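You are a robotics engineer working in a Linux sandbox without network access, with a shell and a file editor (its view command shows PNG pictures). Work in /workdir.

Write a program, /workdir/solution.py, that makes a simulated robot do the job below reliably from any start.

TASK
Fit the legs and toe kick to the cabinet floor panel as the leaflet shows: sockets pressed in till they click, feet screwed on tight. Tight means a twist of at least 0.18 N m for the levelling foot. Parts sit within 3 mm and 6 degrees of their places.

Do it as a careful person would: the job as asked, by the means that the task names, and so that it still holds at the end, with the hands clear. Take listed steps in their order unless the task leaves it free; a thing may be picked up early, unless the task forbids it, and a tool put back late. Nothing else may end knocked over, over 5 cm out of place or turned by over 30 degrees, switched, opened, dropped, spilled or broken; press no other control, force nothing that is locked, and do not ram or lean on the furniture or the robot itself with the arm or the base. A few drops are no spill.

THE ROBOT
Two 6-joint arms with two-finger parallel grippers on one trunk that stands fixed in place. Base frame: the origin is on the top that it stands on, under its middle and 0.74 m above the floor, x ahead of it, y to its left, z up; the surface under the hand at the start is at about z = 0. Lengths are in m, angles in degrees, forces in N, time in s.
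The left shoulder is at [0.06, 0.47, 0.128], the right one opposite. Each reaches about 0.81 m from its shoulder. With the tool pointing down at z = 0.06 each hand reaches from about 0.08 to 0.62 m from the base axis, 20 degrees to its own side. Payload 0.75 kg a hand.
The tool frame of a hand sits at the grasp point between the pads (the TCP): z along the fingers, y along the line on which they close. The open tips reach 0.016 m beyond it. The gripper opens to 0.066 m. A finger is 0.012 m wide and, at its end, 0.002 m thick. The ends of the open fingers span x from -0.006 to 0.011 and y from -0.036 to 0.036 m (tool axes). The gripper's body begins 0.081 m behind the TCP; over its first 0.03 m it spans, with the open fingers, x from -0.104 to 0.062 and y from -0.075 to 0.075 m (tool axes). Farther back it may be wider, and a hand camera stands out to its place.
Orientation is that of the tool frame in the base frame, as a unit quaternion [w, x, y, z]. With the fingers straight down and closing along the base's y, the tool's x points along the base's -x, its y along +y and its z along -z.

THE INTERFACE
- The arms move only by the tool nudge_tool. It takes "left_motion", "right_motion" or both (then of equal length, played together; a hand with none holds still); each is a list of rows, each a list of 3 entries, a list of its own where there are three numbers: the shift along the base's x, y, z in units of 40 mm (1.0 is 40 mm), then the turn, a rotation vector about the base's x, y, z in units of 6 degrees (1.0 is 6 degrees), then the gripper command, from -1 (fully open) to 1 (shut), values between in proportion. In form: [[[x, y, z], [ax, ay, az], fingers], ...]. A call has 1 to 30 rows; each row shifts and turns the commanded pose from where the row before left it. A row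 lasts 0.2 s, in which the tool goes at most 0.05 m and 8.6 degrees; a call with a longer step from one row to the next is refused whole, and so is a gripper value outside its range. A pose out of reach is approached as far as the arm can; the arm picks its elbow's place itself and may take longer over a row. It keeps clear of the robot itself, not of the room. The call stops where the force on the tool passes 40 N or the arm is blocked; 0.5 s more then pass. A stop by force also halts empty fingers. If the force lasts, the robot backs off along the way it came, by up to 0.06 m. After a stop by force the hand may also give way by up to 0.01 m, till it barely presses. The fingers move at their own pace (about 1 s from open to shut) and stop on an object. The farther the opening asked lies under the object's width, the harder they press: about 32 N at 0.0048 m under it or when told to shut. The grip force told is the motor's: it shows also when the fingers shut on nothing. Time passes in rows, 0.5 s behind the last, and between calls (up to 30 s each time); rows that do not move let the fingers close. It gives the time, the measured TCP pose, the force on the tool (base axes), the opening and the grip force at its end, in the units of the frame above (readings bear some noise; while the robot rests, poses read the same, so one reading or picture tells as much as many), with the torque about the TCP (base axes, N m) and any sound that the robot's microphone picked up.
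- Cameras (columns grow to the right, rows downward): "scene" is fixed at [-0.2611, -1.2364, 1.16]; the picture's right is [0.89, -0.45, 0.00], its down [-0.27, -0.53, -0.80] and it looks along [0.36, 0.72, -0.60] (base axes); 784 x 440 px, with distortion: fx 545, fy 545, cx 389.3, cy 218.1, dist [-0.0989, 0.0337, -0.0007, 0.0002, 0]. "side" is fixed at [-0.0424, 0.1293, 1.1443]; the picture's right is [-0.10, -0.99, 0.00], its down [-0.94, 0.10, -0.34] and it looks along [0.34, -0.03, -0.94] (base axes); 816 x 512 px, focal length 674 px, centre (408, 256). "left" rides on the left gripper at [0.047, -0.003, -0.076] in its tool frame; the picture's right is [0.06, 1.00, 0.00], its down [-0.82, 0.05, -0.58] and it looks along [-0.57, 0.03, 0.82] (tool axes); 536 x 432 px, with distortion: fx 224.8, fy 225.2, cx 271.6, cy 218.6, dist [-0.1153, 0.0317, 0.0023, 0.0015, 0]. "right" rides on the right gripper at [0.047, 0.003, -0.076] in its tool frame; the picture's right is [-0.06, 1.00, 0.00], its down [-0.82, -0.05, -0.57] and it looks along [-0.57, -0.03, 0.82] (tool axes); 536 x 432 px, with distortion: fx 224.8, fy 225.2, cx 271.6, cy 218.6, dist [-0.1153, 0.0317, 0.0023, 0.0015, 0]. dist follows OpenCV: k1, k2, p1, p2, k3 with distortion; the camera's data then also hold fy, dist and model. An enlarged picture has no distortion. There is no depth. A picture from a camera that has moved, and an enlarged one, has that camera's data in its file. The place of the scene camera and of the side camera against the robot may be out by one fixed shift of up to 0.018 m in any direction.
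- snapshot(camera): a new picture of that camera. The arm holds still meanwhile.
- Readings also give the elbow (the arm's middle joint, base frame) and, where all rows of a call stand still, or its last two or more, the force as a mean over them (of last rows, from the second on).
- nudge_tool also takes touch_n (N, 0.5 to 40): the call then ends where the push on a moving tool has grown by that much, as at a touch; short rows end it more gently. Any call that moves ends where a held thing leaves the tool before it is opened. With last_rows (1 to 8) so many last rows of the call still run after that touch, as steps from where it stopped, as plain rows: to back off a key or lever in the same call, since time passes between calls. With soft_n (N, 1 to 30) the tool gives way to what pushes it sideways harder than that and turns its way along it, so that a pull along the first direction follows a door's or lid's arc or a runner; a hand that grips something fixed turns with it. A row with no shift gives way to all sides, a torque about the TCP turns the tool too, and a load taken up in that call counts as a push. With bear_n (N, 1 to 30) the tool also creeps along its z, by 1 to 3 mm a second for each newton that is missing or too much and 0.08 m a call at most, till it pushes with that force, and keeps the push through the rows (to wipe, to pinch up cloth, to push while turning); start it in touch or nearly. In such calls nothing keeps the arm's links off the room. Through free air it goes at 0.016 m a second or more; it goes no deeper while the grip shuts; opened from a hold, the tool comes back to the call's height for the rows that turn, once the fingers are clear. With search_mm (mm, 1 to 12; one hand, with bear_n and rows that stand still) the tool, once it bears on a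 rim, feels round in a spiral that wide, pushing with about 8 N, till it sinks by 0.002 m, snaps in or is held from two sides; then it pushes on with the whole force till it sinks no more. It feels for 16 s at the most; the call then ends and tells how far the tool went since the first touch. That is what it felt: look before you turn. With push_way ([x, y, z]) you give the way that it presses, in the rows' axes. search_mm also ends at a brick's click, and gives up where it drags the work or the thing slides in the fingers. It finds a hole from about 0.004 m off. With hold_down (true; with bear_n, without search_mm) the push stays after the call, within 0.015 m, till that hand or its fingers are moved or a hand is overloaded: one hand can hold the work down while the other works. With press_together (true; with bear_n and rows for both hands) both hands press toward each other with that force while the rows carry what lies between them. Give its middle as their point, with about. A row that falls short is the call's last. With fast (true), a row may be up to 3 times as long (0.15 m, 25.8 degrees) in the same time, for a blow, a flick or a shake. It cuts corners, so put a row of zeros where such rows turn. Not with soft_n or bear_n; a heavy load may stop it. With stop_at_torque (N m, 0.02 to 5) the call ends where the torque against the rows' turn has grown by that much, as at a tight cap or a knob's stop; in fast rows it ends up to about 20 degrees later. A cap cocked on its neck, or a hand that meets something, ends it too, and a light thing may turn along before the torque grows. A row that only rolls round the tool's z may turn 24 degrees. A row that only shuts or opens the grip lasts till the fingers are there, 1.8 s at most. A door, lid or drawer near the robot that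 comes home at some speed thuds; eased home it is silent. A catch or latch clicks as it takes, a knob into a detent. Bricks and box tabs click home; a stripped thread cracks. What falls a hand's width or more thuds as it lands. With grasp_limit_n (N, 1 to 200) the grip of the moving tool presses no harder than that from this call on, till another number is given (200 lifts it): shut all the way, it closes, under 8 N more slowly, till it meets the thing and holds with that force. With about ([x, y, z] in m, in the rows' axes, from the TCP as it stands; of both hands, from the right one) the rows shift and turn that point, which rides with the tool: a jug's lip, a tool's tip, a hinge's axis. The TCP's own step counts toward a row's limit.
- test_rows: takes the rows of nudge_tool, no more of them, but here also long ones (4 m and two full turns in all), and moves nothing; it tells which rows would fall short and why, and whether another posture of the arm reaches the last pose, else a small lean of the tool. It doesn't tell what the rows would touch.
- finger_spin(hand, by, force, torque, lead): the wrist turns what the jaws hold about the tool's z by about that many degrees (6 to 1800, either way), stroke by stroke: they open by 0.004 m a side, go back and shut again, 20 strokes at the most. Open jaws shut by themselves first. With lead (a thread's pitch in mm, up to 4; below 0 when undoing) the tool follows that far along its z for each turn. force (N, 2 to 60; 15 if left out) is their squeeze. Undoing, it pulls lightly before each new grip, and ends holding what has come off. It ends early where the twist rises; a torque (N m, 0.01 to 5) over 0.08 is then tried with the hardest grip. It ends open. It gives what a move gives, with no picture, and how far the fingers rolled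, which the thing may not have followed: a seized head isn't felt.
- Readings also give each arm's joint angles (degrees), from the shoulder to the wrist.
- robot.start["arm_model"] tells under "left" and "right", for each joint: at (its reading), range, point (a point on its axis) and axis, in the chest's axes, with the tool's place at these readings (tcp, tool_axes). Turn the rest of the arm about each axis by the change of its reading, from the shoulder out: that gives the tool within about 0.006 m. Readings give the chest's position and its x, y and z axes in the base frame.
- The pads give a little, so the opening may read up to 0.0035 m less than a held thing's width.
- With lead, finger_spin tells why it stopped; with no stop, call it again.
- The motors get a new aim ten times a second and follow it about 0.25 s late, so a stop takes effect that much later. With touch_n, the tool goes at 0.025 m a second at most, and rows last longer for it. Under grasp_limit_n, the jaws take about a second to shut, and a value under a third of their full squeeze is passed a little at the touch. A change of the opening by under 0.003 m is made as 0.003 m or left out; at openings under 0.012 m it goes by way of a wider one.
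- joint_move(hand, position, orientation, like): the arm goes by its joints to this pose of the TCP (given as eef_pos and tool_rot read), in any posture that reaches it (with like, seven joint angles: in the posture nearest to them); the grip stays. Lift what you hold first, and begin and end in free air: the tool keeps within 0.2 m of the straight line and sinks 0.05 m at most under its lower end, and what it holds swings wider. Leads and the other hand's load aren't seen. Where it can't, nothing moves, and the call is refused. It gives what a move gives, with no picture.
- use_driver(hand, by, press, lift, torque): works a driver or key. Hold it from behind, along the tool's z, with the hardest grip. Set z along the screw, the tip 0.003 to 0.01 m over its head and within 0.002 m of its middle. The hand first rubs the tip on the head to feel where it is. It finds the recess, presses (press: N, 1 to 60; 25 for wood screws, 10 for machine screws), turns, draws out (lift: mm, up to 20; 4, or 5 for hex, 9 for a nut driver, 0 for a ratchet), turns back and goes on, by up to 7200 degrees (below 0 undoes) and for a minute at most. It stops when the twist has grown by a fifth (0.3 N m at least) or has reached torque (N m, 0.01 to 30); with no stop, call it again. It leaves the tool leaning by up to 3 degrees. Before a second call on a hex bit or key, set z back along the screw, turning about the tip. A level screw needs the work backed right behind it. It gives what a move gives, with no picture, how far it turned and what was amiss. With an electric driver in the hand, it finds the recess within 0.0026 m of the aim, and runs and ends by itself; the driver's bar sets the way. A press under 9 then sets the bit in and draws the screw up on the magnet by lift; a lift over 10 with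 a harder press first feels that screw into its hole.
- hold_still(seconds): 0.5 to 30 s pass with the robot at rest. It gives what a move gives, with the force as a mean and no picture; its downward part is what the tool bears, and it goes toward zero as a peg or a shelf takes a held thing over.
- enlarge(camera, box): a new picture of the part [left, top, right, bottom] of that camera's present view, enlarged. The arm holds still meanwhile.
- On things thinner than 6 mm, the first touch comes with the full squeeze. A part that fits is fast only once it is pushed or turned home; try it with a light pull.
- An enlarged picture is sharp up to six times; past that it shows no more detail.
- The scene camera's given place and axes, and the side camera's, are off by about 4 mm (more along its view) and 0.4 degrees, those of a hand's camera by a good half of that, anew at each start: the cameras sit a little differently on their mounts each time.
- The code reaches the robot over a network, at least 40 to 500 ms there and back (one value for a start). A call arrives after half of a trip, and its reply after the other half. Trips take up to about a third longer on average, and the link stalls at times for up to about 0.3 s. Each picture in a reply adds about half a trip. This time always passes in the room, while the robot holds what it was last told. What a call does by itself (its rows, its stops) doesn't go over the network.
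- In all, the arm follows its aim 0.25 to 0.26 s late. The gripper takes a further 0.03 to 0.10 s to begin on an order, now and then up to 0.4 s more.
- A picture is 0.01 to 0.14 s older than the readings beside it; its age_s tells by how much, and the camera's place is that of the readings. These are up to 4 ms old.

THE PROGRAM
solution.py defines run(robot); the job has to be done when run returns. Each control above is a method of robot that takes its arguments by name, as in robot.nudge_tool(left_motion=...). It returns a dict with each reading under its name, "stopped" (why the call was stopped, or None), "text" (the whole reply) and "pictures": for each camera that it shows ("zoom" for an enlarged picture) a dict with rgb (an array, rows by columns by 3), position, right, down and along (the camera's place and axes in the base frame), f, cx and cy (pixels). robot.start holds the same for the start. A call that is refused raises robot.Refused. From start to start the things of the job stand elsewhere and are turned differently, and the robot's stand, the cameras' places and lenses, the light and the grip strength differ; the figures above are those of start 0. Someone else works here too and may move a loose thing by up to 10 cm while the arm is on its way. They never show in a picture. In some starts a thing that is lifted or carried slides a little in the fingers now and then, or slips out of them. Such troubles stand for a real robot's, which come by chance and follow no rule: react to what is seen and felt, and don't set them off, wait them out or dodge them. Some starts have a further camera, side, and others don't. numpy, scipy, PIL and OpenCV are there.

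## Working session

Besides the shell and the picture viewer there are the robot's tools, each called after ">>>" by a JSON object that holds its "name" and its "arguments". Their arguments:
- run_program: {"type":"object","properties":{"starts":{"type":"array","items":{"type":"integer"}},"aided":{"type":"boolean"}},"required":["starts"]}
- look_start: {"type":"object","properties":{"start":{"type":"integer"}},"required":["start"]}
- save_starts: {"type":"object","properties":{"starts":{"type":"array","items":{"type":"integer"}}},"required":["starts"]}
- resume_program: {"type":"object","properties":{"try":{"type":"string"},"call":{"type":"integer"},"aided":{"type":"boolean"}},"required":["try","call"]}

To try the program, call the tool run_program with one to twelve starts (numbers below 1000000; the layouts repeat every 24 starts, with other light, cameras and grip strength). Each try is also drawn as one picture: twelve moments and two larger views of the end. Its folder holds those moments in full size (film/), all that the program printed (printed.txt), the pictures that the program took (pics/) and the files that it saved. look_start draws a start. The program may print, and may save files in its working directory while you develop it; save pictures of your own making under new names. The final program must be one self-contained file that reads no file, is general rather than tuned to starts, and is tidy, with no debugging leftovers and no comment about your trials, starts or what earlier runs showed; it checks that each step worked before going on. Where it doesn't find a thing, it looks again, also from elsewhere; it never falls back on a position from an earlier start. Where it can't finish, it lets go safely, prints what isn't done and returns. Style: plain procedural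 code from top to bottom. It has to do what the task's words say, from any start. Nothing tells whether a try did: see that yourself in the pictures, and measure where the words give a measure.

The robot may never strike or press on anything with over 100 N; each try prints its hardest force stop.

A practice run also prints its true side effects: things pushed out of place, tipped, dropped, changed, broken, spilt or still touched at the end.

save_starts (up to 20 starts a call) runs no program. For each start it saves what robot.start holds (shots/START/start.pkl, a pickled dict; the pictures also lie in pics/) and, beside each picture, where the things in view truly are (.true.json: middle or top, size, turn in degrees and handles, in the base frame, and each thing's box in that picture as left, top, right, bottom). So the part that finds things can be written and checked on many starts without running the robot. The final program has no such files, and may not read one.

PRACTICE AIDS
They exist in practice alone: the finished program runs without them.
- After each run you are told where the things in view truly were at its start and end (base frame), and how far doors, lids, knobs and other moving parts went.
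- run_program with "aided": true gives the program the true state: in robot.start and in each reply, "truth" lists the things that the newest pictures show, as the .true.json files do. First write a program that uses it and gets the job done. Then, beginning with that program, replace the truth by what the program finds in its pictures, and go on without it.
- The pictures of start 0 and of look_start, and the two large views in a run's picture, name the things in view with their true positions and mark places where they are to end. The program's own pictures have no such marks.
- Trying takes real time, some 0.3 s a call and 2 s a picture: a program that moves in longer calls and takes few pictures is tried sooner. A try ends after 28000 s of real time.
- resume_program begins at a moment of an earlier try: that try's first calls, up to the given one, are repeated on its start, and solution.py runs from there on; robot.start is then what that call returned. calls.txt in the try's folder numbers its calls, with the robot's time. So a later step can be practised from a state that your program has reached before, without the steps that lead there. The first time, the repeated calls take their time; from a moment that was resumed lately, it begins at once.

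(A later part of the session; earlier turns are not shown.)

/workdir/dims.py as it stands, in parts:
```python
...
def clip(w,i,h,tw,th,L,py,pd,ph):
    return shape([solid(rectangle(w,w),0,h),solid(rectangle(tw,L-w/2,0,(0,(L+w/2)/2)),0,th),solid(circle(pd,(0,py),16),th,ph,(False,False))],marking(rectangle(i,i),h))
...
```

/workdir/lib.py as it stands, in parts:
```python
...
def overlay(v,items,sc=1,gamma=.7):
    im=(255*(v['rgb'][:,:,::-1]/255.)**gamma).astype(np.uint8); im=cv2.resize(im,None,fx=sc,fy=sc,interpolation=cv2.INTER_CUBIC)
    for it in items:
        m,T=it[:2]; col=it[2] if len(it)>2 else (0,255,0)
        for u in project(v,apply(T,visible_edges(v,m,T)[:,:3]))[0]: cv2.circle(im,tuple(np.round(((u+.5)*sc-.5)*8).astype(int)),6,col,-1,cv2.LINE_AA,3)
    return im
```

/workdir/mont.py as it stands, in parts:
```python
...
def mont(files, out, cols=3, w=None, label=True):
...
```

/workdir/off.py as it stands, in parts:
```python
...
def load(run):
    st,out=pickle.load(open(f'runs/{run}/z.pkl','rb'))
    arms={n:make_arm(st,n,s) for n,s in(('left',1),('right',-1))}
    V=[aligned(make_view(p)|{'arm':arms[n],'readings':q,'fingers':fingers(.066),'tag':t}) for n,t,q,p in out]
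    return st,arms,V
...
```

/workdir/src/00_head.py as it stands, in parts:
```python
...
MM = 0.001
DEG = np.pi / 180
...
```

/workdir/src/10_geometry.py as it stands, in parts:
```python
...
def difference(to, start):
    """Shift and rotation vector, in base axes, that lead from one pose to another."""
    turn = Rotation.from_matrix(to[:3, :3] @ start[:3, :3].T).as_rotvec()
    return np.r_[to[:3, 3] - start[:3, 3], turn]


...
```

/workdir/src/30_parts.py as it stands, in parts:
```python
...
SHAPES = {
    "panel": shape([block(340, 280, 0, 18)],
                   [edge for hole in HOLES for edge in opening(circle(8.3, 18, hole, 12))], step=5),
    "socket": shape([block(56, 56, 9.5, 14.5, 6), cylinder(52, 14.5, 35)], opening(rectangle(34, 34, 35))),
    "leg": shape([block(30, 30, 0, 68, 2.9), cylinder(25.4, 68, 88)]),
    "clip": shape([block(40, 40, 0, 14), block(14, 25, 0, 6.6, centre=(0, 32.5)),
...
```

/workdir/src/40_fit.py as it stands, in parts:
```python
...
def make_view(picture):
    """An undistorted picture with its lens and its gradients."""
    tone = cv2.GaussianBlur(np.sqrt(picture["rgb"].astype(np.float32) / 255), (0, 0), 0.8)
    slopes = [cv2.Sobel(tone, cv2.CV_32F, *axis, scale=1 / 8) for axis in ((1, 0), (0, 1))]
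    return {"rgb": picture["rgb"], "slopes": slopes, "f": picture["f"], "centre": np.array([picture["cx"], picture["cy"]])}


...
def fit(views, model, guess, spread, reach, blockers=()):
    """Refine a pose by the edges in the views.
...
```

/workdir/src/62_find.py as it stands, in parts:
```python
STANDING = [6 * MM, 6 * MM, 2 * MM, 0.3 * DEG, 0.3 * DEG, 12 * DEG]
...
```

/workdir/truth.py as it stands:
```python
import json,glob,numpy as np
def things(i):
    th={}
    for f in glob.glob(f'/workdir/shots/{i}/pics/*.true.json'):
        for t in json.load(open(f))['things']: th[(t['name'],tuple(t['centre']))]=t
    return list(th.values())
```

```bash
cd /workdir && cat src/65_calib.py src/70_plan.py src/75_survey.py dev/h.py dev/e1.py lib.py off.py build.py
```

```text
# ---------------------------------------------------------------- calibration

def hole_marks(view, frame):
    """The panel's holes that show as dark spots where this pose puts them: their places on it and their pixels."""
    holes = np.c_[HOLES, np.full(len(HOLES), PANEL_TOP / MM)] * MM
    pixels, depth = project(view, apply(frame, holes))
    shown = inside_picture(view, pixels, 14) & ~hidden(apply(frame, holes), view["camera"][:3, 3], *view["blockers"][0])
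    marks = []
    for hole, pixel, radius in zip(holes[shown], pixels[shown], 8 * MM * view["f"] / depth[shown]):
        size = 2 * int(radius + 1) + 1
        patch = cv2.getRectSubPix(view["rgb"][..., 2].astype(np.float32), (size, size), tuple(pixel))
        dark = np.clip((0.85 - patch / np.percentile(patch, 75)) / 0.4, 0, 1)
        offsets = np.arange(size) - size // 2
        shift = np.array([dark.sum(axis=0) @ offsets, dark.sum(axis=1) @ offsets]) / max(dark.sum(), 1e-6)
        if dark.max() > 0.4 and dark.mean() < 0.4 and norm(shift) < radius / 3:
            marks.append(np.r_[hole, pixel + shift])
    return np.array(marks) if len(marks) >= max(6, 0.7 * shown.sum()) else None


def sight_panel(view, guess, search=True):
    """The panel's pose in one view and the marks of its holes, or None."""
    def guesses():
        yield guess
        for place, _ in candidates([view], "panel", 3, {}) if search else ():
            yield from (place, place @ pose(yaw=np.pi))

    for start in guesses():
        for reach in (8 * MM, 20 * MM):
            frame, share, _ = fit([view], SHAPES["panel"], start, [25 * MM] * 3 + [6 * DEG] * 3, reach)
            marks = hole_marks(view, frame) if share > 0.7 else None
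            if marks is not None:
                return frame, marks
    return None


def calibrate(arms, panel, sightings):
    """Find the joint offsets, the camera mounts and the panel's place that explain all sightings of its holes."""
    def set_up(values):
        for arm, own in zip(arms, values[3:].reshape(2, 15)):
            arm.update(offsets=own[:6], shoulder=arm["given_shoulder"] + own[6:9],
                       mount=displaced(arm["given_mount"], own[9:]))
        return pose([*values[:2], 0], values[2])

    def misfit(values):
        place = set_up(values)
        misses = [project(aligned(view), apply(place, marks[:, :3]))[0] - marks[:, 3:] for view, marks in sightings]
        return np.r_[np.concatenate(misses).ravel() / 0.4, values[3:] / spread]

    spread = np.tile([0.6 * DEG] * 3 + [3 * DEG] * 3 + [8 * MM, 8 * MM, 1.5 * MM] + [2.5 * MM] * 3 + [0.25 * DEG] * 3, 2)
    start = least_squares(misfit, np.r_[panel[:2, 3], yaw_of(panel), np.zeros(30)], x_scale=0.01, max_nfev=10).x
    return set_up(least_squares(misfit, start, x_scale=0.01, loss="soft_l1", f_scale=2, max_nfev=10).x)


# ---------------------------------------------------------------- planning

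CARRYING_HEIGHT = 0.165
FINGERTIP = 13 * MM

# For each part: the height at which the fingertips hold it, its width there, the opening to come with, the
# headings from which the hand can take it, how many turns of it look alike, and how far it goes straight in (mm).
HANDLING = {
    "socket": {"height": 20, "width": 52, "opening": 66, "headings": range(0, 360, 45), "alike": 4, "way_in": 22},
    "leg": {"height": 52, "width": 30, "opening": 54, "headings": range(0, 360, 90), "alike": 4, "way_in": 35},
    "clip": {"height": 6, "width": 40, "opening": 60, "headings": (90, 270), "alike": 1, "way_in": 80},
    "board": {"height": 70, "width": 16, "opening": 46, "headings": (0, 180), "alike": 1, "way_in": 32},
    "foot": {"height": 27, "width": 52, "opening": 66, "headings": range(0, 360, 45), "alike": 8, "way_in": 28},
}


def grasps(kind):
    """Poses of the tool in a part's frame: from above, or leaning about the line on which the fingers close."""
    for heading in HANDLING[kind]["headings"]:
        for lean in np.array([0, 8, -8, 16, -16, 24, -24, 32, -32]) * DEG:
            height = HANDLING[kind]["height"] * MM + 5 * MM * abs(np.sin(lean))
            yield tool_down(height * UP, heading * DEG) @ pitch(lean) @ pose(-FINGERTIP * UP)


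def hand_points(opening, load=None):
    """Points on the hand and on what it holds, in the tool's frame."""
    points = [shape(fingers(opening) + HAND_BODY, step=12)["samples"][:, :3]]
    if load is not None:
        points.append(apply(load["hold"], SHAPES[load["kind"]]["samples"][::5, :3]))
    return np.concatenate(points)


def room(points, tools, things):
    """The least distance between these things and the points, carried through these poses of the tool."""
    swept = np.concatenate([apply(tool, points) for tool in tools])
    low, high = swept.min(axis=0) - 30 * MM, swept.max(axis=0) + 30 * MM
    boxes = [corners_of(thing["kind"], thing["pose"]) for thing in things]
    near = [thing for thing, box in zip(things, boxes) if np.all((box.max(axis=0) > low) & (box.min(axis=0) < high))]
    return distance_to(swept, near).min()


def drawn_in(arm, tool, reach=LONGEST_REACH - 0.1 * MM):
    """The pose, shifted towards the shoulder as far as is needed to have the wrist within this distance of it."""
    offset = wrist_of(tool) - arm["shoulder"]
    share = min(1.0, np.sqrt(max(reach ** 2 - offset[2] ** 2, 0.01)) / norm(offset[:2]))
    return pose([*(offset[:2] * (share - 1)), 0]) @ tool


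def ascent(arm, tool, points):
    """Poses from this one up to where the lowest of the points clears everything on the table."""
    rise = max(0.0, CARRYING_HEIGHT - apply(tool, points)[:, 2].min())
    return [drawn_in(arm, raised(tool, height)) for height in np.linspace(0, rise, int(rise / (25 * MM)) + 2)]


def route(world, arm, goal):
    """Joint angles that lead up, across and down to the goal, round the tall things if they are in the way."""
    points = hand_points(arm["opening"], arm["load"])
    up, down = ascent(arm, tool_of(arm), points), ascent(arm, goal, points)[::-1]
    others = [thing for thing in world["things"] if thing is not arm["load"]]
    best = None
    for reach, lift in ((LONGEST_REACH, 0), (0.53, 0), (0.47, 0), (0.56, 0.06), (0.5, 0.06), (0.52, 0.12), (0.41, 0)):
        stops = [up[-1], *(drawn_in(arm, raised(end, lift), reach) for end in (up[-1], down[0])), down[0]]
        across = [inverse(arm, stop) for stop in stops]
        swept = [forward(arm, joints) for a, b in zip(across, across[1:])
                 for joints in np.linspace(a, b, int(np.abs(b - a).max() / (5 * DEG)) + 2)[1:-1]]
        spare = min(room(points, swept + stops[1:3], others), 20 * MM)
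        if best is None or spare > best[0] + 2 * MM:
            best = spare, across
        if spare == 20 * MM:
            break
    return [inverse(arm, tool) for tool in up[1:-1]] + best[1] + [inverse(arm, tool) for tool in down[1:]]


def strain(arm, tool, way_in):
    """How awkward it is for the arm to come straight down to this pose; infinite if it can't."""
    if not (in_reach(arm, raised(tool, way_in)) and in_reach(arm, tool)):
        return np.inf
    stretch = max(0.0, norm(wrist_of(tool) - arm["shoulder"]) - 0.55) / 0.05
    return (tilt_of(tool) / (12 * DEG)) ** 2 + 0.3 * stretch + 0.3 * (inverse(arm, tool)[5] / (120 * DEG)) ** 2


def crowding(world, arm, thing, grasp, place):
    """A cost for how near the hand and the part come to other things on the way down to a place."""
    tool, others = place @ grasp, [other for other in world["things"] if other is not thing]
    way_in = HANDLING[thing["kind"]]["way_in"] * MM
    hand = hand_points(HANDLING[thing["kind"]]["opening"] * MM)
    loaded = hand_points(HANDLING[thing["kind"]]["width"] * MM, thing | {"hold": inv(grasp)})
    tall = [other for other in others if other is not world["panel"] and spacing(other["pose"], place) > 15 * MM]
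    spare = min(room(hand, [tool, raised(tool, 15 * MM)] + ascent(arm, tool, hand), tall),
                room(loaded, [high for high in ascent(arm, tool, loaded) if high[2, 3] > tool[2, 3] + way_in], tall))
    return np.inf if spare < 1 * MM else (max(0.0, 14 * MM - spare) / (6 * MM)) ** 2


def plan(world, things, places):
    """The cheapest way to take one of these parts to one of these places: (cost, arm, part, grasp, place)."""
    kind, options = things[0]["kind"], []
    for arm in world["arms"]:
        for grasp in grasps(kind):
            ends = [strain(arm, place @ grasp, HANDLING[kind]["way_in"] * MM) for place in places]
            for thing in things if min(ends) < np.inf else ():
                start = strain(arm, thing["pose"] @ grasp, 45 * MM)
                options += [(start + end, arm, thing, grasp, place) for end, place in zip(ends, places)]
    best = (np.inf,)
    for cost, arm, thing, grasp, place in sorted(options, key=lambda option: option[0]):
        if cost >= best[0]:
            break
        cost += crowding(world, arm, thing, grasp, thing["pose"])
        if cost < best[0]:
            cost += crowding(world, arm, thing, grasp, place)
        if cost < best[0]:
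            best = cost, arm, thing, grasp, place
    return best


# ---------------------------------------------------------------- getting to know the table

def station(arm, bearing, radius, height, lean=0.0, roll=0.0):
    """A pose of the tool by its bearing from the shoulder (degrees, towards the middle) and its distance."""
    spot = pose(arm["shoulder"] * [1, 1, 0], -arm["side"] * bearing * DEG) @ pose([radius, 0, height])
    return spot @ pitch(np.pi - lean * DEG) @ pose(yaw=arm["side"] * roll * DEG)


def aimed(arm, tool, target):
    """The pose turned about the grasp point till the camera has the target in its free field beside the fingers."""
    for _ in range(3):
        ray = target - (tool @ arm["mount"])[:3, 3]
        tool = turned(tool, np.cross(tool[:3, :3] @ [-0.12, 0, 0.99], ray / norm(ray)), tool[:3, 3])
    return tool


def park(robot, world, arm):
    goal = station(arm, 0, 0.3, 0.28)
    if norm(difference(goal, tool_of(arm))[:3]) > 30 * MM:
        move(robot, arm, route(world, arm, goal))


def travel(robot, world, arm, goal, rest=1):
    """Park the other arm and take this one to the goal. Tells whether it got there unhindered."""
    for other in world["arms"]:
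        if other is not arm:
            park(robot, world, other)
    return not move(robot, arm, route(world, arm, goal), rest=rest)["stopped"]


def view_from(robot, world, arm, tool):
    travel(robot, world, arm, tool, rest=3)
    return look(robot, arm)


def survey(robot, world):
    """Calibrate both arms on the panel's holes and look over the whole table. Gives the views taken."""
    views, sightings, panel = [], [], world["panel"]

    def learn_from(view):
        sighting = sight_panel(aligned(view), panel["pose"], search=len(sightings) < 2 or view["arm"]["offsets"].any() == 0)
        if sighting:
            sightings.append((view, sighting[1]))
            panel["pose"] = calibrate(world["arms"], panel["pose"] if sightings[1:] else sighting[0], sightings)
        return bool(sighting)

    unused = []
    for arm in world["arms"]:
        for aside, short, height, roll in ((0, 0.08, 0.25, 0), (-8, 0.1, 0.24, -95), (8, 0.04, 0.2, -50),
                                           (0, 0.03, 0.15, 0), (0, 0.16, 0.19, 60), (12, 0.07, 0.2, 100)):
            x, y, _ = panel["pose"][:3, 3] - arm["shoulder"]
            tool = station(arm, aside - arm["side"] * np.arctan2(y, x) / DEG, min(np.hypot(x, y) - short, 0.49), height, 0, roll)
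            tool = drawn_in(arm, aimed(arm, tool, panel["pose"][:3, 3]))
            if in_reach(arm, tool):
                views.append(view_from(robot, world, arm, tool))
                if not learn_from(views[-1]):
                    unused.append(views[-1])
        for place in SURVEY_STATIONS:
            views.append(view_from(robot, world, arm, station(arm, *place)))
            unused.append(views[-1])
    for view in unused:
        learn_from(view)
    return [aligned(view) for view in views], sightings


SURVEY_STATIONS = [(75, 0.33, 0.3, 0, -90), (52, 0.33, 0.3, 0, -90), (29, 0.33, 0.3, 0, -90), (6, 0.33, 0.3, 0, -90),
                   (-17, 0.33, 0.3, 0, -90), (-40, 0.3, 0.3, 0, -90), (-18, 0.48, 0.28, 14, 0), (10, 0.48, 0.28, 14, 0),
                   (38, 0.48, 0.28, 14, 0)]


def make_world(start):
    arms = [make_arm(start, "left", 1), make_arm(start, "right", -1)]
    panel = {"kind": "panel", "pose": pose([0.33, 0.04, 0])}
    fixed = [{"kind": "pole", "pose": pose()}] + [{"kind": "pedestal", "pose": pose(arm["shoulder"] * [1, 1, 0])} for arm in arms]
    return {"arms": arms, "panel": panel, "things": fixed + [panel]}
import pickle,os,time,sys
np.set_printoptions(suppress=True,linewidth=200,precision=2)
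U6=np.array([MM]*3+[DEG]*3)
class Spy:
    def __init__(s,robot,n=0): s.r=robot; s.start=robot.start; s.n=n; s.t=robot.start.get('time',0); s.Refused=robot.Refused; s.truth=robot.start.get('truth'); s.last=robot.start
    def __getattr__(s,k):
        f=getattr(s.r,k)
        def g(**kw):
            r=f(**kw); s.n+=1; s.t=r.get('time',s.t)
            if 'time' in r: s.last=r
            if r.get('truth'): s.truth=r['truth']
            o={a:b for a,b in kw.items() if not a.endswith('_motion') and a not in('box','camera','push_way')}
            extra=[l for l in r['text'].split('\n') if not l.startswith(('left_','right_','time','chest'))] if k!='enlarge' else []
            if o or r.get('stopped') or any('sound' in l.lower() for l in extra): log('  call',k,o,'|',' '.join(extra)[:700])
            return r
        return g
SPY=None
def log(*a):
    with open('log.txt','a') as f: print(f'[{SPY.n} {SPY.t:.0f}]',*a,file=f)
def slim(v): return {k:x for k,x in v.items() if k not in('slopes','looks','arm')}|{'name':v['arm']['name']}
def checkpoint(world,tag=''):
    pickle.dump(world,open(f'ck{SPY.n}.pkl','wb')); log('checkpoint',tag)
def begin(robot):
    global SPY
    if 'arm_model' in robot.start and robot.start['time']==0: SPY=Spy(robot); return SPY,None
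    run,n=open('/workdir/resume.txt').read().split()[:2]; SPY=Spy(robot,int(n))
    return SPY,pickle.load(open(f'/workdir/runs/{run}/ck{n}.pkl','rb'))
def overlay(v,items,sc=1,gamma=.7):
    im=(255*(v['rgb'][:,:,::-1]/255.)**gamma).astype(np.uint8); im=cv2.resize(im,None,fx=sc,fy=sc,interpolation=cv2.INTER_CUBIC)
    for it in items:
        m,T=it[:2]; col=it[2] if len(it)>2 else (0,255,0)
        for u in project(v,apply(T,visible_edges(v,m,T,it[3] if len(it)>3 else ())[:,:3]))[0]: cv2.circle(im,tuple(np.round(((u+.5)*sc-.5)*8).astype(int)),6,col,-1,cv2.LINE_AA,3)
    return im
def tpose(t):
    T=pose([*t['centre'][:2],t['foot_top_z'][0]],t['yaw']*DEG)
    if t['name'].endswith('clip'): T=T@pose([0,-.0125,0])
    if t['name'].endswith('board'): T=T@pose([0,.01,0])
    return t['name'].split()[-1],T
def run(robot):
    robot,_=begin(robot); world=make_world(robot.start); t=time.time()
    views,S=survey(robot,world)
    log('sightings',len(S),np.array([np.sqrt(((project(aligned(v),apply(world['panel']['pose'],m[:,:3]))[0]-m[:,3:])**2).mean()) for v,m in S]))
    world['things'].append({'kind':'leaflet','pose':candidates(views,'leaflet',1,{},0,(GRID[...,0]>.48)&(GRID[...,0]<.65))[0][0]})
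    find_parts(world,views)
    TT=[tpose(t) for t in robot.start['truth']]
    for th in world['things'][3:]:
        k,T=min(TT,key=lambda x:spacing(x[1],th['pose'])); log(th['kind'],k,th['pose'][:3,3],difference(th['pose'],T)/U6)
    pickle.dump((robot.start,world,[slim(v) for v in views]),open('z.pkl','wb'))
    checkpoint(world)
    C=[]
    for kind in PARTS:
        for th in of_kind(world,kind)[:2]:
            p=plan(world,[th],[th['pose']])
            if p[0]==np.inf: continue
            _,arm,_,g,_=p
            if tilt_of(g)>.01 or any(c[0]==kind for c in C): continue
            T0=th['pose']@g; top=corners_of(kind,th['pose'])[:,2].max()
            for yaw,back,h in ((0,-.03,.05),(0,.01,.04),(80,.01,.04),(-80,.0,.04)):
                T=turned(pose([0,0,top+.016+h-T0[2,3]])@T0@pose([back,0,0]),[0,0,yaw*DEG],th['pose'][:3,3])
                if not in_reach(arm,T) or room(hand_points(.066),[T],world['things'])<.012: continue
                travel(robot,world,arm,T,rest=3)
                C.append((kind,th['pose'],slim(look(robot,arm,corners_of(kind,th['pose'])))))
    pickle.dump(C,open('close.pkl','wb'))
import glob,pickle,sys,os,json,time
for _f in sorted(glob.glob('/workdir/src/*.py')): exec(compile(open(_f).read(),_f,'exec'))
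from mont import mont
from truth import things as true_things
np.set_printoptions(suppress=True,linewidth=200,precision=2)
def overlay(v,items,sc=1,gamma=.7):
    im=(255*(v['rgb'][:,:,::-1]/255.)**gamma).astype(np.uint8); im=cv2.resize(im,None,fx=sc,fy=sc,interpolation=cv2.INTER_CUBIC)
    for it in items:
        m,T=it[:2]; col=it[2] if len(it)>2 else (0,255,0)
        for u in project(v,apply(T,visible_edges(v,m,T)[:,:3]))[0]: cv2.circle(im,tuple(np.round(((u+.5)*sc-.5)*8).astype(int)),6,col,-1,cv2.LINE_AA,3)
    return im
from lib import *
def load(run):
    st,out=pickle.load(open(f'runs/{run}/z.pkl','rb'))
    arms={n:make_arm(st,n,s) for n,s in(('left',1),('right',-1))}
    V=[aligned(make_view(p)|{'arm':arms[n],'readings':q,'fingers':fingers(.066),'tag':t}) for n,t,q,p in out]
    return st,arms,V
def tpose(t):
    T=pose([*t['centre'][:2],t['foot_top_z'][0]],t['yaw']*DEG)
    if t['name'].endswith('clip'): T=T@pose([0,-.0125,0])
    if t['name'].endswith('board'): T=T@pose([0,.01,0])
    return t['name'].split()[-1],T
import glob,sys
s=''.join(open(f).read() for f in sorted(glob.glob('/workdir/src/*.py')))
for f in sys.argv[1:]: s+='\n\n'+open(f).read()
open('/workdir/solution.py','w').write(s)
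```

```bash
cd /workdir && cat runs/011_start12/log.txt runs/011_start21/log.txt; cat mont.py; ls runs/011_start12 runs/011_start21; python -c "
from lib import *
ims=[]
for r in ('011_start12','011_start21'):
    C=pickle.load(open(f'runs/{r}/close.pkl','rb'))
    print([(k,v['rgb'].shape,round(v['f'])) for k,T,v in C])
"; cat shots/12/*.true.json 2>/dev/null | head -c 3000; ls shots/12 shots/12/*
```

```text
[68 142] sightings 13 [0.12 0.14 0.12 0.25 0.27 0.15 0.12 0.13 0.13 0.12 0.1  0.14 0.07]
[68 142] panel panel [0.38 0.04 0.  ] [-2.71 -1.64  0.    0.    0.    0.54]
[68 142] leaflet leg [ 0.55 -0.07  0.  ] [152.   110.     0.     0.     0.    -0.75]
[68 142] socket socket [0.05 0.25 0.  ] [  -2.9    -2.06    0.74    0.02   -0.02 -179.85]
[68 142] socket socket [ 0.23  0.28 -0.  ] [-3.63 -1.91 -0.94  0.   -0.02 89.95]
[68 142] socket socket [ 0.37  0.36 -0.  ] [ -3.02  -1.44  -0.69   0.01   0.01 -89.69]
[68 142] socket socket [ 0.32  0.58 -0.  ] [ -2.95  -0.98  -0.11   0.01  -0.01 -89.95]
[68 142] clip clip [0.52 0.31 0.  ] [-2.67 -0.93  0.05  0.    0.01  0.13]
[68 142] clip clip [0.12 0.16 0.  ] [-3.44 -1.78  0.5  -0.01 -0.01 -0.76]
[68 142] leg leg [ 0.11 -0.21 -0.  ] [-4.1  -0.45 -0.21 -0.02 -0.03 95.65]
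[68 142] board board [0.38 0.48 0.01] [-3.33 -0.9  -0.19  0.01  0.02  0.23]
[68 142] foot foot [ 0.28 -0.19  0.  ] [ -4.29   0.26   1.73  -0.02  -0.02 100.31]
[68 142] foot foot [ 0.37 -0.38 -0.  ] [ -5.27  -1.23  -1.22   0.03  -0.   -24.75]
[68 142] foot foot [ 0.2  -0.32  0.  ] [ -4.5   -1.06   0.55  -0.01  -0.02 161.72]
[68 142] leg leg [ 0.18 -0.05  0.  ] [ -4.08  -0.98   0.04  -0.08  -0.02 -81.83]
[68 142] leg leg [ 0.4  -0.18 -0.  ] [-1.91 -1.48 -0.28 -0.06 -0.04 -0.28]
[68 142] leg leg [ 0.43 -0.24 -0.  ] [-3.41 -2.59 -0.84  0.03  0.04 91.91]
[68 142] checkpoint 
[67 156] sightings 12 [0.14 0.17 0.17 0.1  0.1  0.06 0.17 0.12 0.12 0.09 0.15 0.07]
[67 156] panel panel [ 0.33 -0.07  0.  ] [ 6.09 -2.12  0.    0.    0.   -0.43]
[67 156] leaflet panel [ 0.58 -0.06  0.  ] [ 263.      9.      0.     -0.     -0.   -165.25]
[67 156] socket socket [ 0.07  0.15 -0.  ] [ 9.    0.96 -0.62 -0.   -0.   -0.44]
[67 156] socket socket [0.26 0.19 0.  ] [ 8.   -1.63  0.84 -0.01  0.01 89.32]
[67 156] leg leg [ 0.29 -0.52  0.  ] [  1.77  -2.59   0.22  -0.01  -0.01 178.  ]
[67 156] clip clip [0.61 0.23 0.  ] [ 7.47 -5.85  0.1   0.05  0.02 -0.76]
[67 156] socket socket [0.4 0.2 0. ] [ 7.01 -3.05  0.8  -0.   -0.   89.57]
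[67 156] leg leg [ 0.57 -0.36 -0.  ] [   4.91   -4.88   -0.5     0.1     0.06 -179.14]
[67 156] foot foot [ 0.03 -0.17 -0.  ] [ 4.79  0.63 -0.12  0.   -0.02 96.01]
[67 156] socket socket [0.24 0.45 0.  ] [ 10.39  -3.17   2.83  -0.06  -0.01 179.04]
[67 156] leg leg [ 0.51 -0.32  0.  ] [ 4.36 -4.02  0.46 -0.05 -0.14 -3.14]
[67 156] foot foot [ 0.31 -0.37 -0.  ] [   4.18   -2.17   -0.08   -0.01   -0.01 -102.07]
[67 156] clip clip [0.15 0.25 0.  ] [ 9.24 -0.35  2.29 -0.02 -0.02 -0.52]
[67 156] foot foot [ 0.21 -0.56 -0.  ] [  2.47  -0.84  -0.5    0.02  -0.02 -71.77]
[67 156] foot foot [ 0.49 -0.44 -0.  ] [ 2.39 -4.12 -0.12 -0.01 -0.02  2.31]
[67 156] leg leg [ 0.24 -0.31 -0.  ] [  4.56  -1.93  -0.65  -0.02   0.02 -91.58]
[67 156] board board [0.39 0.38 0.01] [ 8.06 -3.43  0.16  0.11 -0.   -0.5 ]
[67 156] checkpoint 
import sys, cv2, numpy as np
def mont(files, out, cols=3, w=None, label=True):
    ims=[cv2.imread(f) if isinstance(f,str) else f for f in files]
    W=w or max(i.shape[1] for i in ims)
    ims2=[]
    for f,i in zip(files,ims):
        if w or i.shape[1]!=W: i=cv2.resize(i,(W,int(i.shape[0]*W/i.shape[1])),interpolation=cv2.INTER_AREA)
        i=i.copy()
        if label and isinstance(f,str): cv2.putText(i,f.split('/')[-1][:-4],(4,14),0,0.5,(0,255,255),1)
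        ims2.append(i)
    H=max(i.shape[0] for i in ims2)
    rows=(len(ims2)+cols-1)//cols
    o=np.zeros((rows*H,cols*W,3),np.uint8)
    for k,i in enumerate(ims2):
        o[k//cols*H:k//cols*H+i.shape[0],k%cols*W:k%cols*W+W]=i
    cv2.imwrite(out,o)
if __name__=='__main__':
    a=sys.argv[1:]
    mont(a[2:], 'v/a.png', int(a[0]), int(a[1]) or None)
runs/011_start12:
calls.txt
ck68.pkl
close.pkl
film
film.png
log.txt
pics
printed.txt
solution.py
z.pkl

runs/011_start21:
calls.txt
ck67.pkl
close.pkl
film
film.png
log.txt
pics
printed.txt
solution.py
z.pkl
[('socket', (434, 536, 3), 652), ('socket', (434, 536, 3), 744), ('socket', (434, 536, 3), 720), ('socket', (434, 536, 3), 681), ('leg', (434, 536, 3), 987), ('leg', (434, 536, 3), 865), ('leg', (434, 536, 3), 833), ('leg', (434, 536, 3), 872), ('clip', (434, 536, 3), 619), ('clip', (434, 536, 3), 718), ('clip', (434, 536, 3), 812), ('clip', (434, 536, 3), 809), ('board', (434, 536, 3), 216), ('board', (434, 536, 3), 201), ('board', (434, 536, 3), 201), ('board', (434, 536, 3), 201), ('foot', (434, 536, 3), 650), ('foot', (434, 536, 3), 782), ('foot', (434, 536, 3), 790), ('foot', (434, 536, 3), 749)]
[('socket', (434, 536, 3), 743), ('socket', (434, 536, 3), 718), ('socket', (434, 536, 3), 684), ('leg', (434, 536, 3), 978), ('leg', (434, 536, 3), 875), ('leg', (434, 536, 3), 857), ('leg', (434, 536, 3), 859), ('clip', (434, 536, 3), 637), ('clip', (434, 536, 3), 715), ('clip', (434, 536, 3), 836), ('clip', (434, 536, 3), 815), ('board', (434, 536, 3), 215), ('board', (434, 536, 3), 202), ('board', (434, 536, 3), 201), ('board', (434, 536, 3), 201), ('foot', (434, 536, 3), 829), ('foot', (434, 536, 3), 815), ('foot', (434, 536, 3), 771)]
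shots/12/start.pkl

shots/12:
pics
start.pkl

shots/12/pics:
000_left.json
000_left.png
000_left.true.json
000_right.json
000_right.png
000_right.true.json
000_scene.json
000_scene.png
000_scene.true.json
000_side.json
000_side.png
000_side.true.json
```

View /workdir/start0/pics/000_side.png

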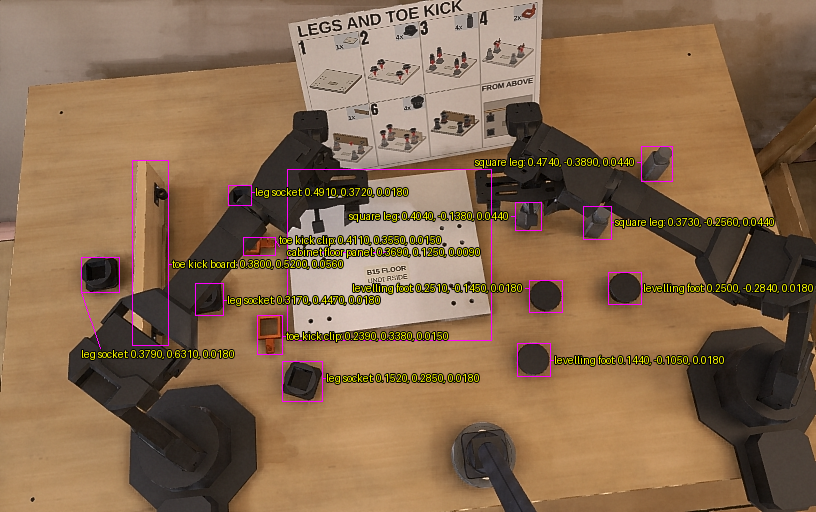

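```bash
cd /workdir && cat > c1.py <<'E'
from lib import *
def loadclose(r):
    st,world,V=pickle.load(open(f'runs/{r}/z.pkl','rb'))
    C=pickle.load(open(f'runs/{r}/close.pkl','rb'))
    out=[]
    for k,T,v in C:
        out.append((k,T,v|{'slopes':make_view({'rgb':v['rgb'],'f':1,'cx':0,'cy':0})['slopes']}))
    return out
if __name__=='__main__':
    C=loadclose('011_start12')
    ims=[]
    for kind in sys.argv[1:]:
        vs=[v for k,T,v in C if k==kind]; T=[T for k,T,v in C if k==kind][0]
        for v in vs:
            F,sh,cov=fit([v],SHAPES[kind],T,STANDING,4*MM)
            print(kind,sh,difference(F,T)/np.array([MM]*3+[DEG]*3))
            ims.append(overlay(v,[(SHAPES[kind],F)],1,.5))
    mont(ims,'v/a.png',4,480)
E
python c1.py socket leg clip foot
```

```text
socket 0.89231377566558 [ 0.13 -0.28 -0.43  0.15  0.14 -0.03]
socket 0.7448438391011968 [ 0.28 -0.11  0.39  0.14  0.13  0.03]
socket 0.7674317483667182 [-0.56  0.59  0.48  0.02  0.09  0.01]
socket 0.7483306699077044 [-0.33 -0.36 -0.06 -0.02 -0.09  0.01]
leg 0.6224741327472231 [-0.02  1.26  0.55  0.1   0.04 -4.75]
leg 0.5883395089325495 [-0.67  1.35 -0.75  0.09  0.23 -4.92]
leg 0.5799497587965714 [-1.11  0.72 -1.33 -0.04  0.09 -5.34]
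leg 0.5626872765383054 [ 0.16  1.27  0.08  0.02 -0.07 -4.32]
clip 0.8776440097412704 [-1.1   0.57 -0.52  0.1  -0.07 -0.17]
clip 0.9127160876478608 [-0.82  0.94 -0.43  0.06 -0.08 -0.17]
clip 0.8832524772890838 [-1.72  0.06 -0.53  0.03  0.04 -0.  ]
clip 0.8948816634940365 [-0.16  0.47 -0.45  0.01 -0.04 -0.21]
foot 0.7202206561339515 [ 0.6  -0.8  -0.81  0.01  0.01  1.46]
foot 0.7767459225428168 [ 0.13 -0.75 -1.03  0.03  0.    1.27]
foot 0.765058710597566 [ 0.49 -1.27 -1.    0.03  0.05  1.45]
foot 0.7567796564248783 [ 0.78 -0.51 -0.97 -0.    0.01  1.36]
```

View /workdir/v/a.png

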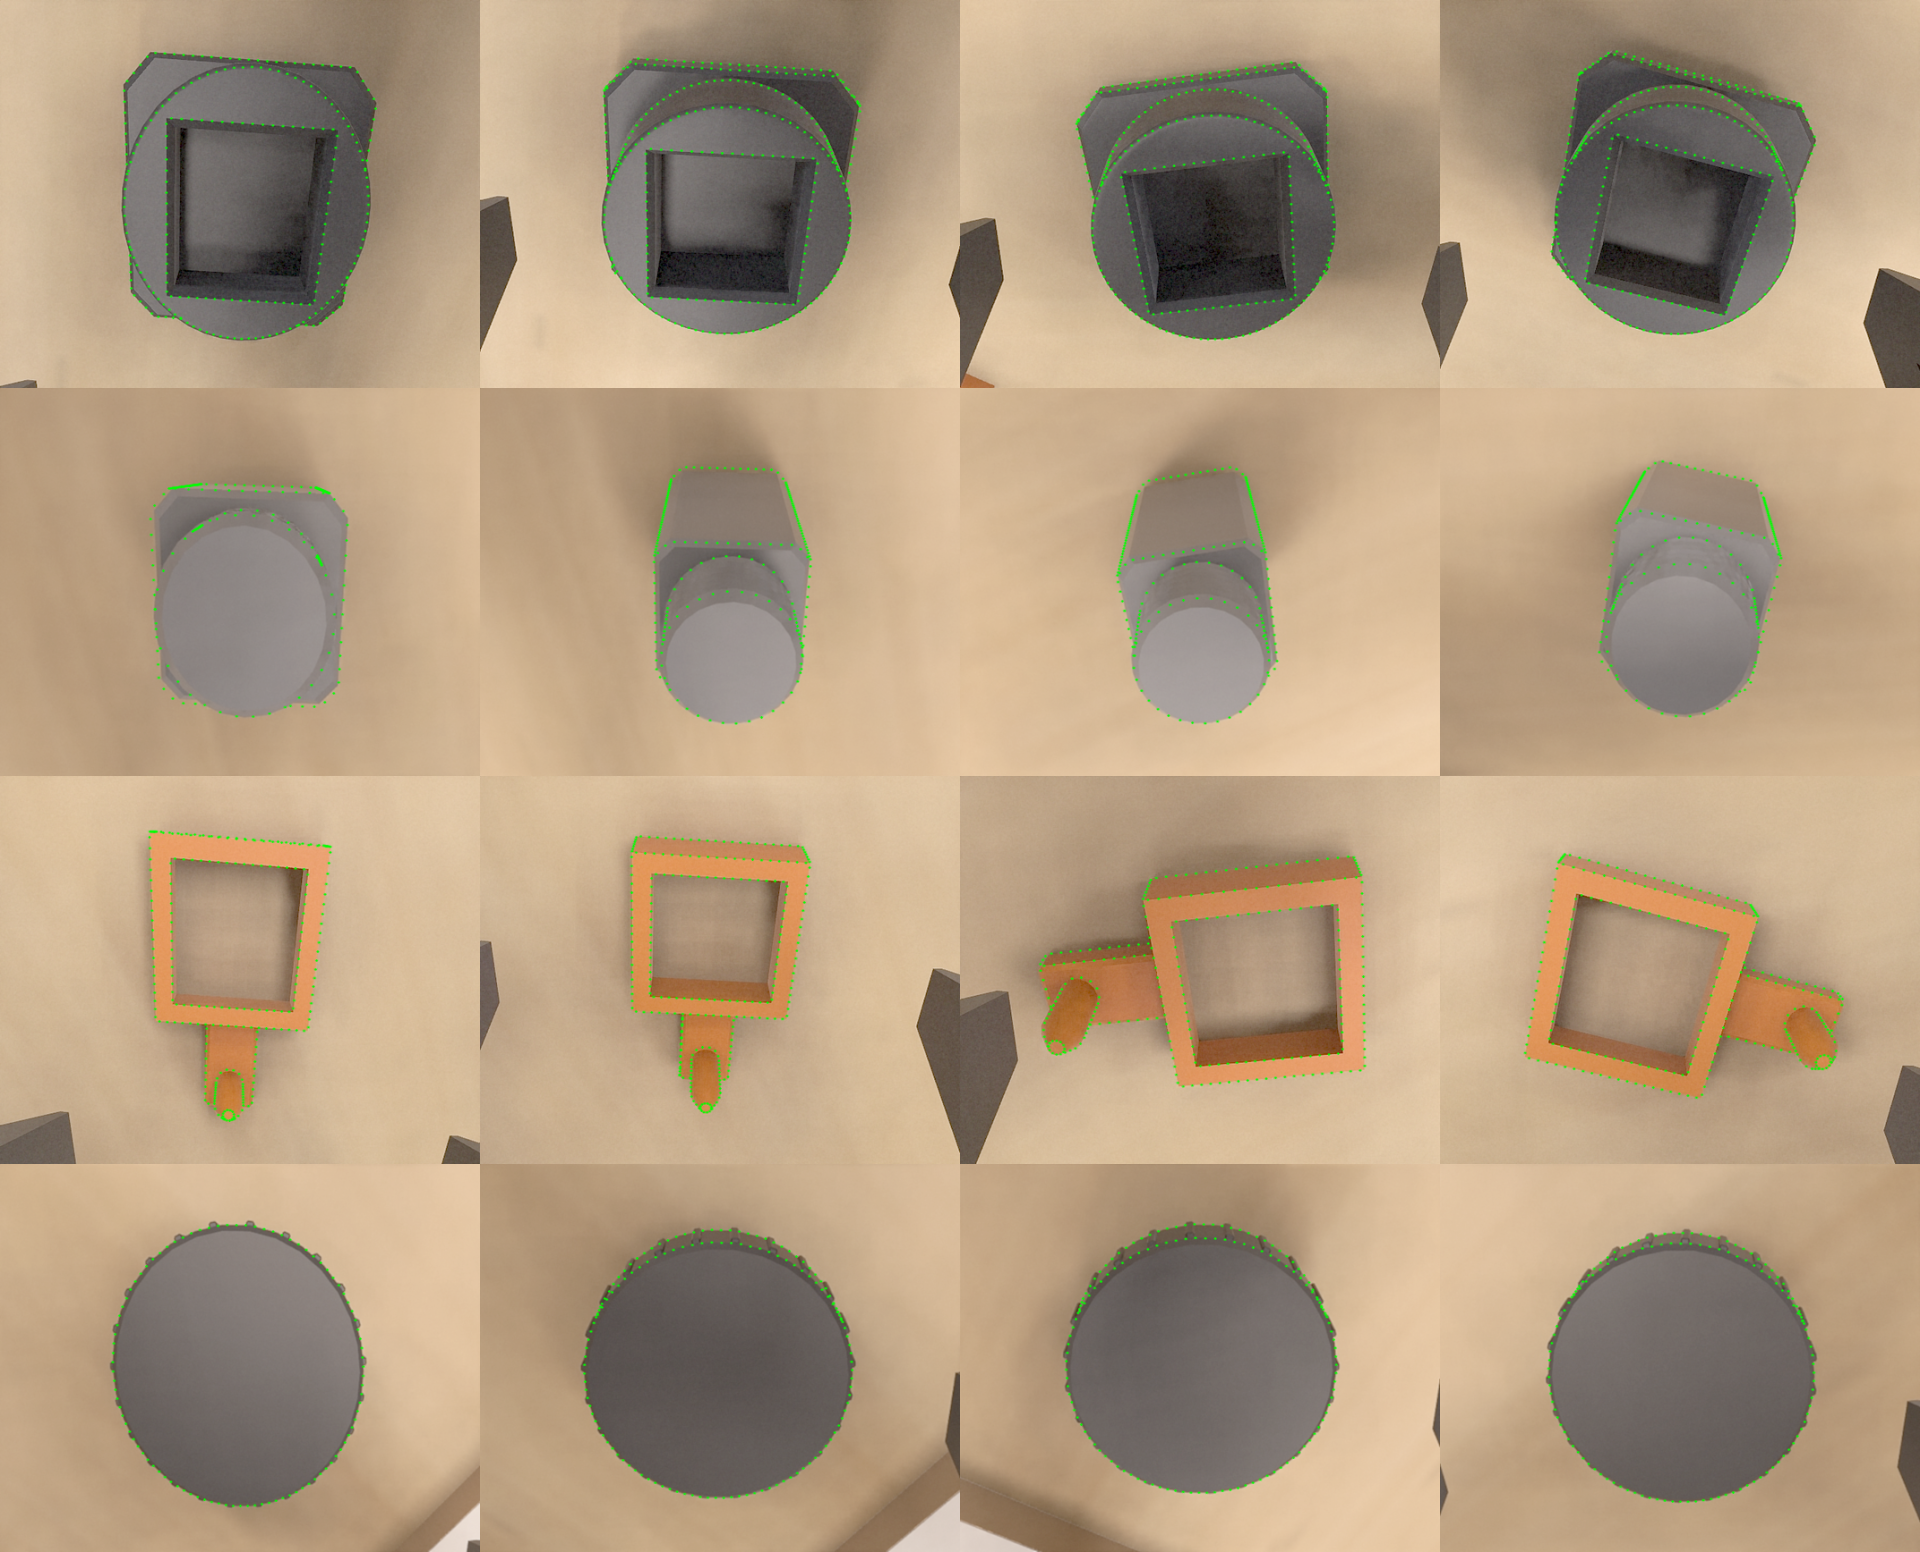

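```bash
cd /workdir && cat > c2.py <<'E'
from c1 import *
C=loadclose('011_start12')+loadclose('011_start21')
ims=[]
for k,T,v in C:
    if k=='leg':
        im=v['rgb'][40:420,120:440,::-1].astype(np.float32)
        g=im[...,0]; lo,hi=np.percentile(g,[.3,99.7])
        ims.append(cv2.resize(np.clip((im-lo)/(hi-lo)*230,0,255).astype(np.uint8),None,fx=1.5,fy=1.5,interpolation=cv2.INTER_CUBIC))
mont(ims,'v/a.png',4)
E
python c2.py
```

```text
(no output)
```

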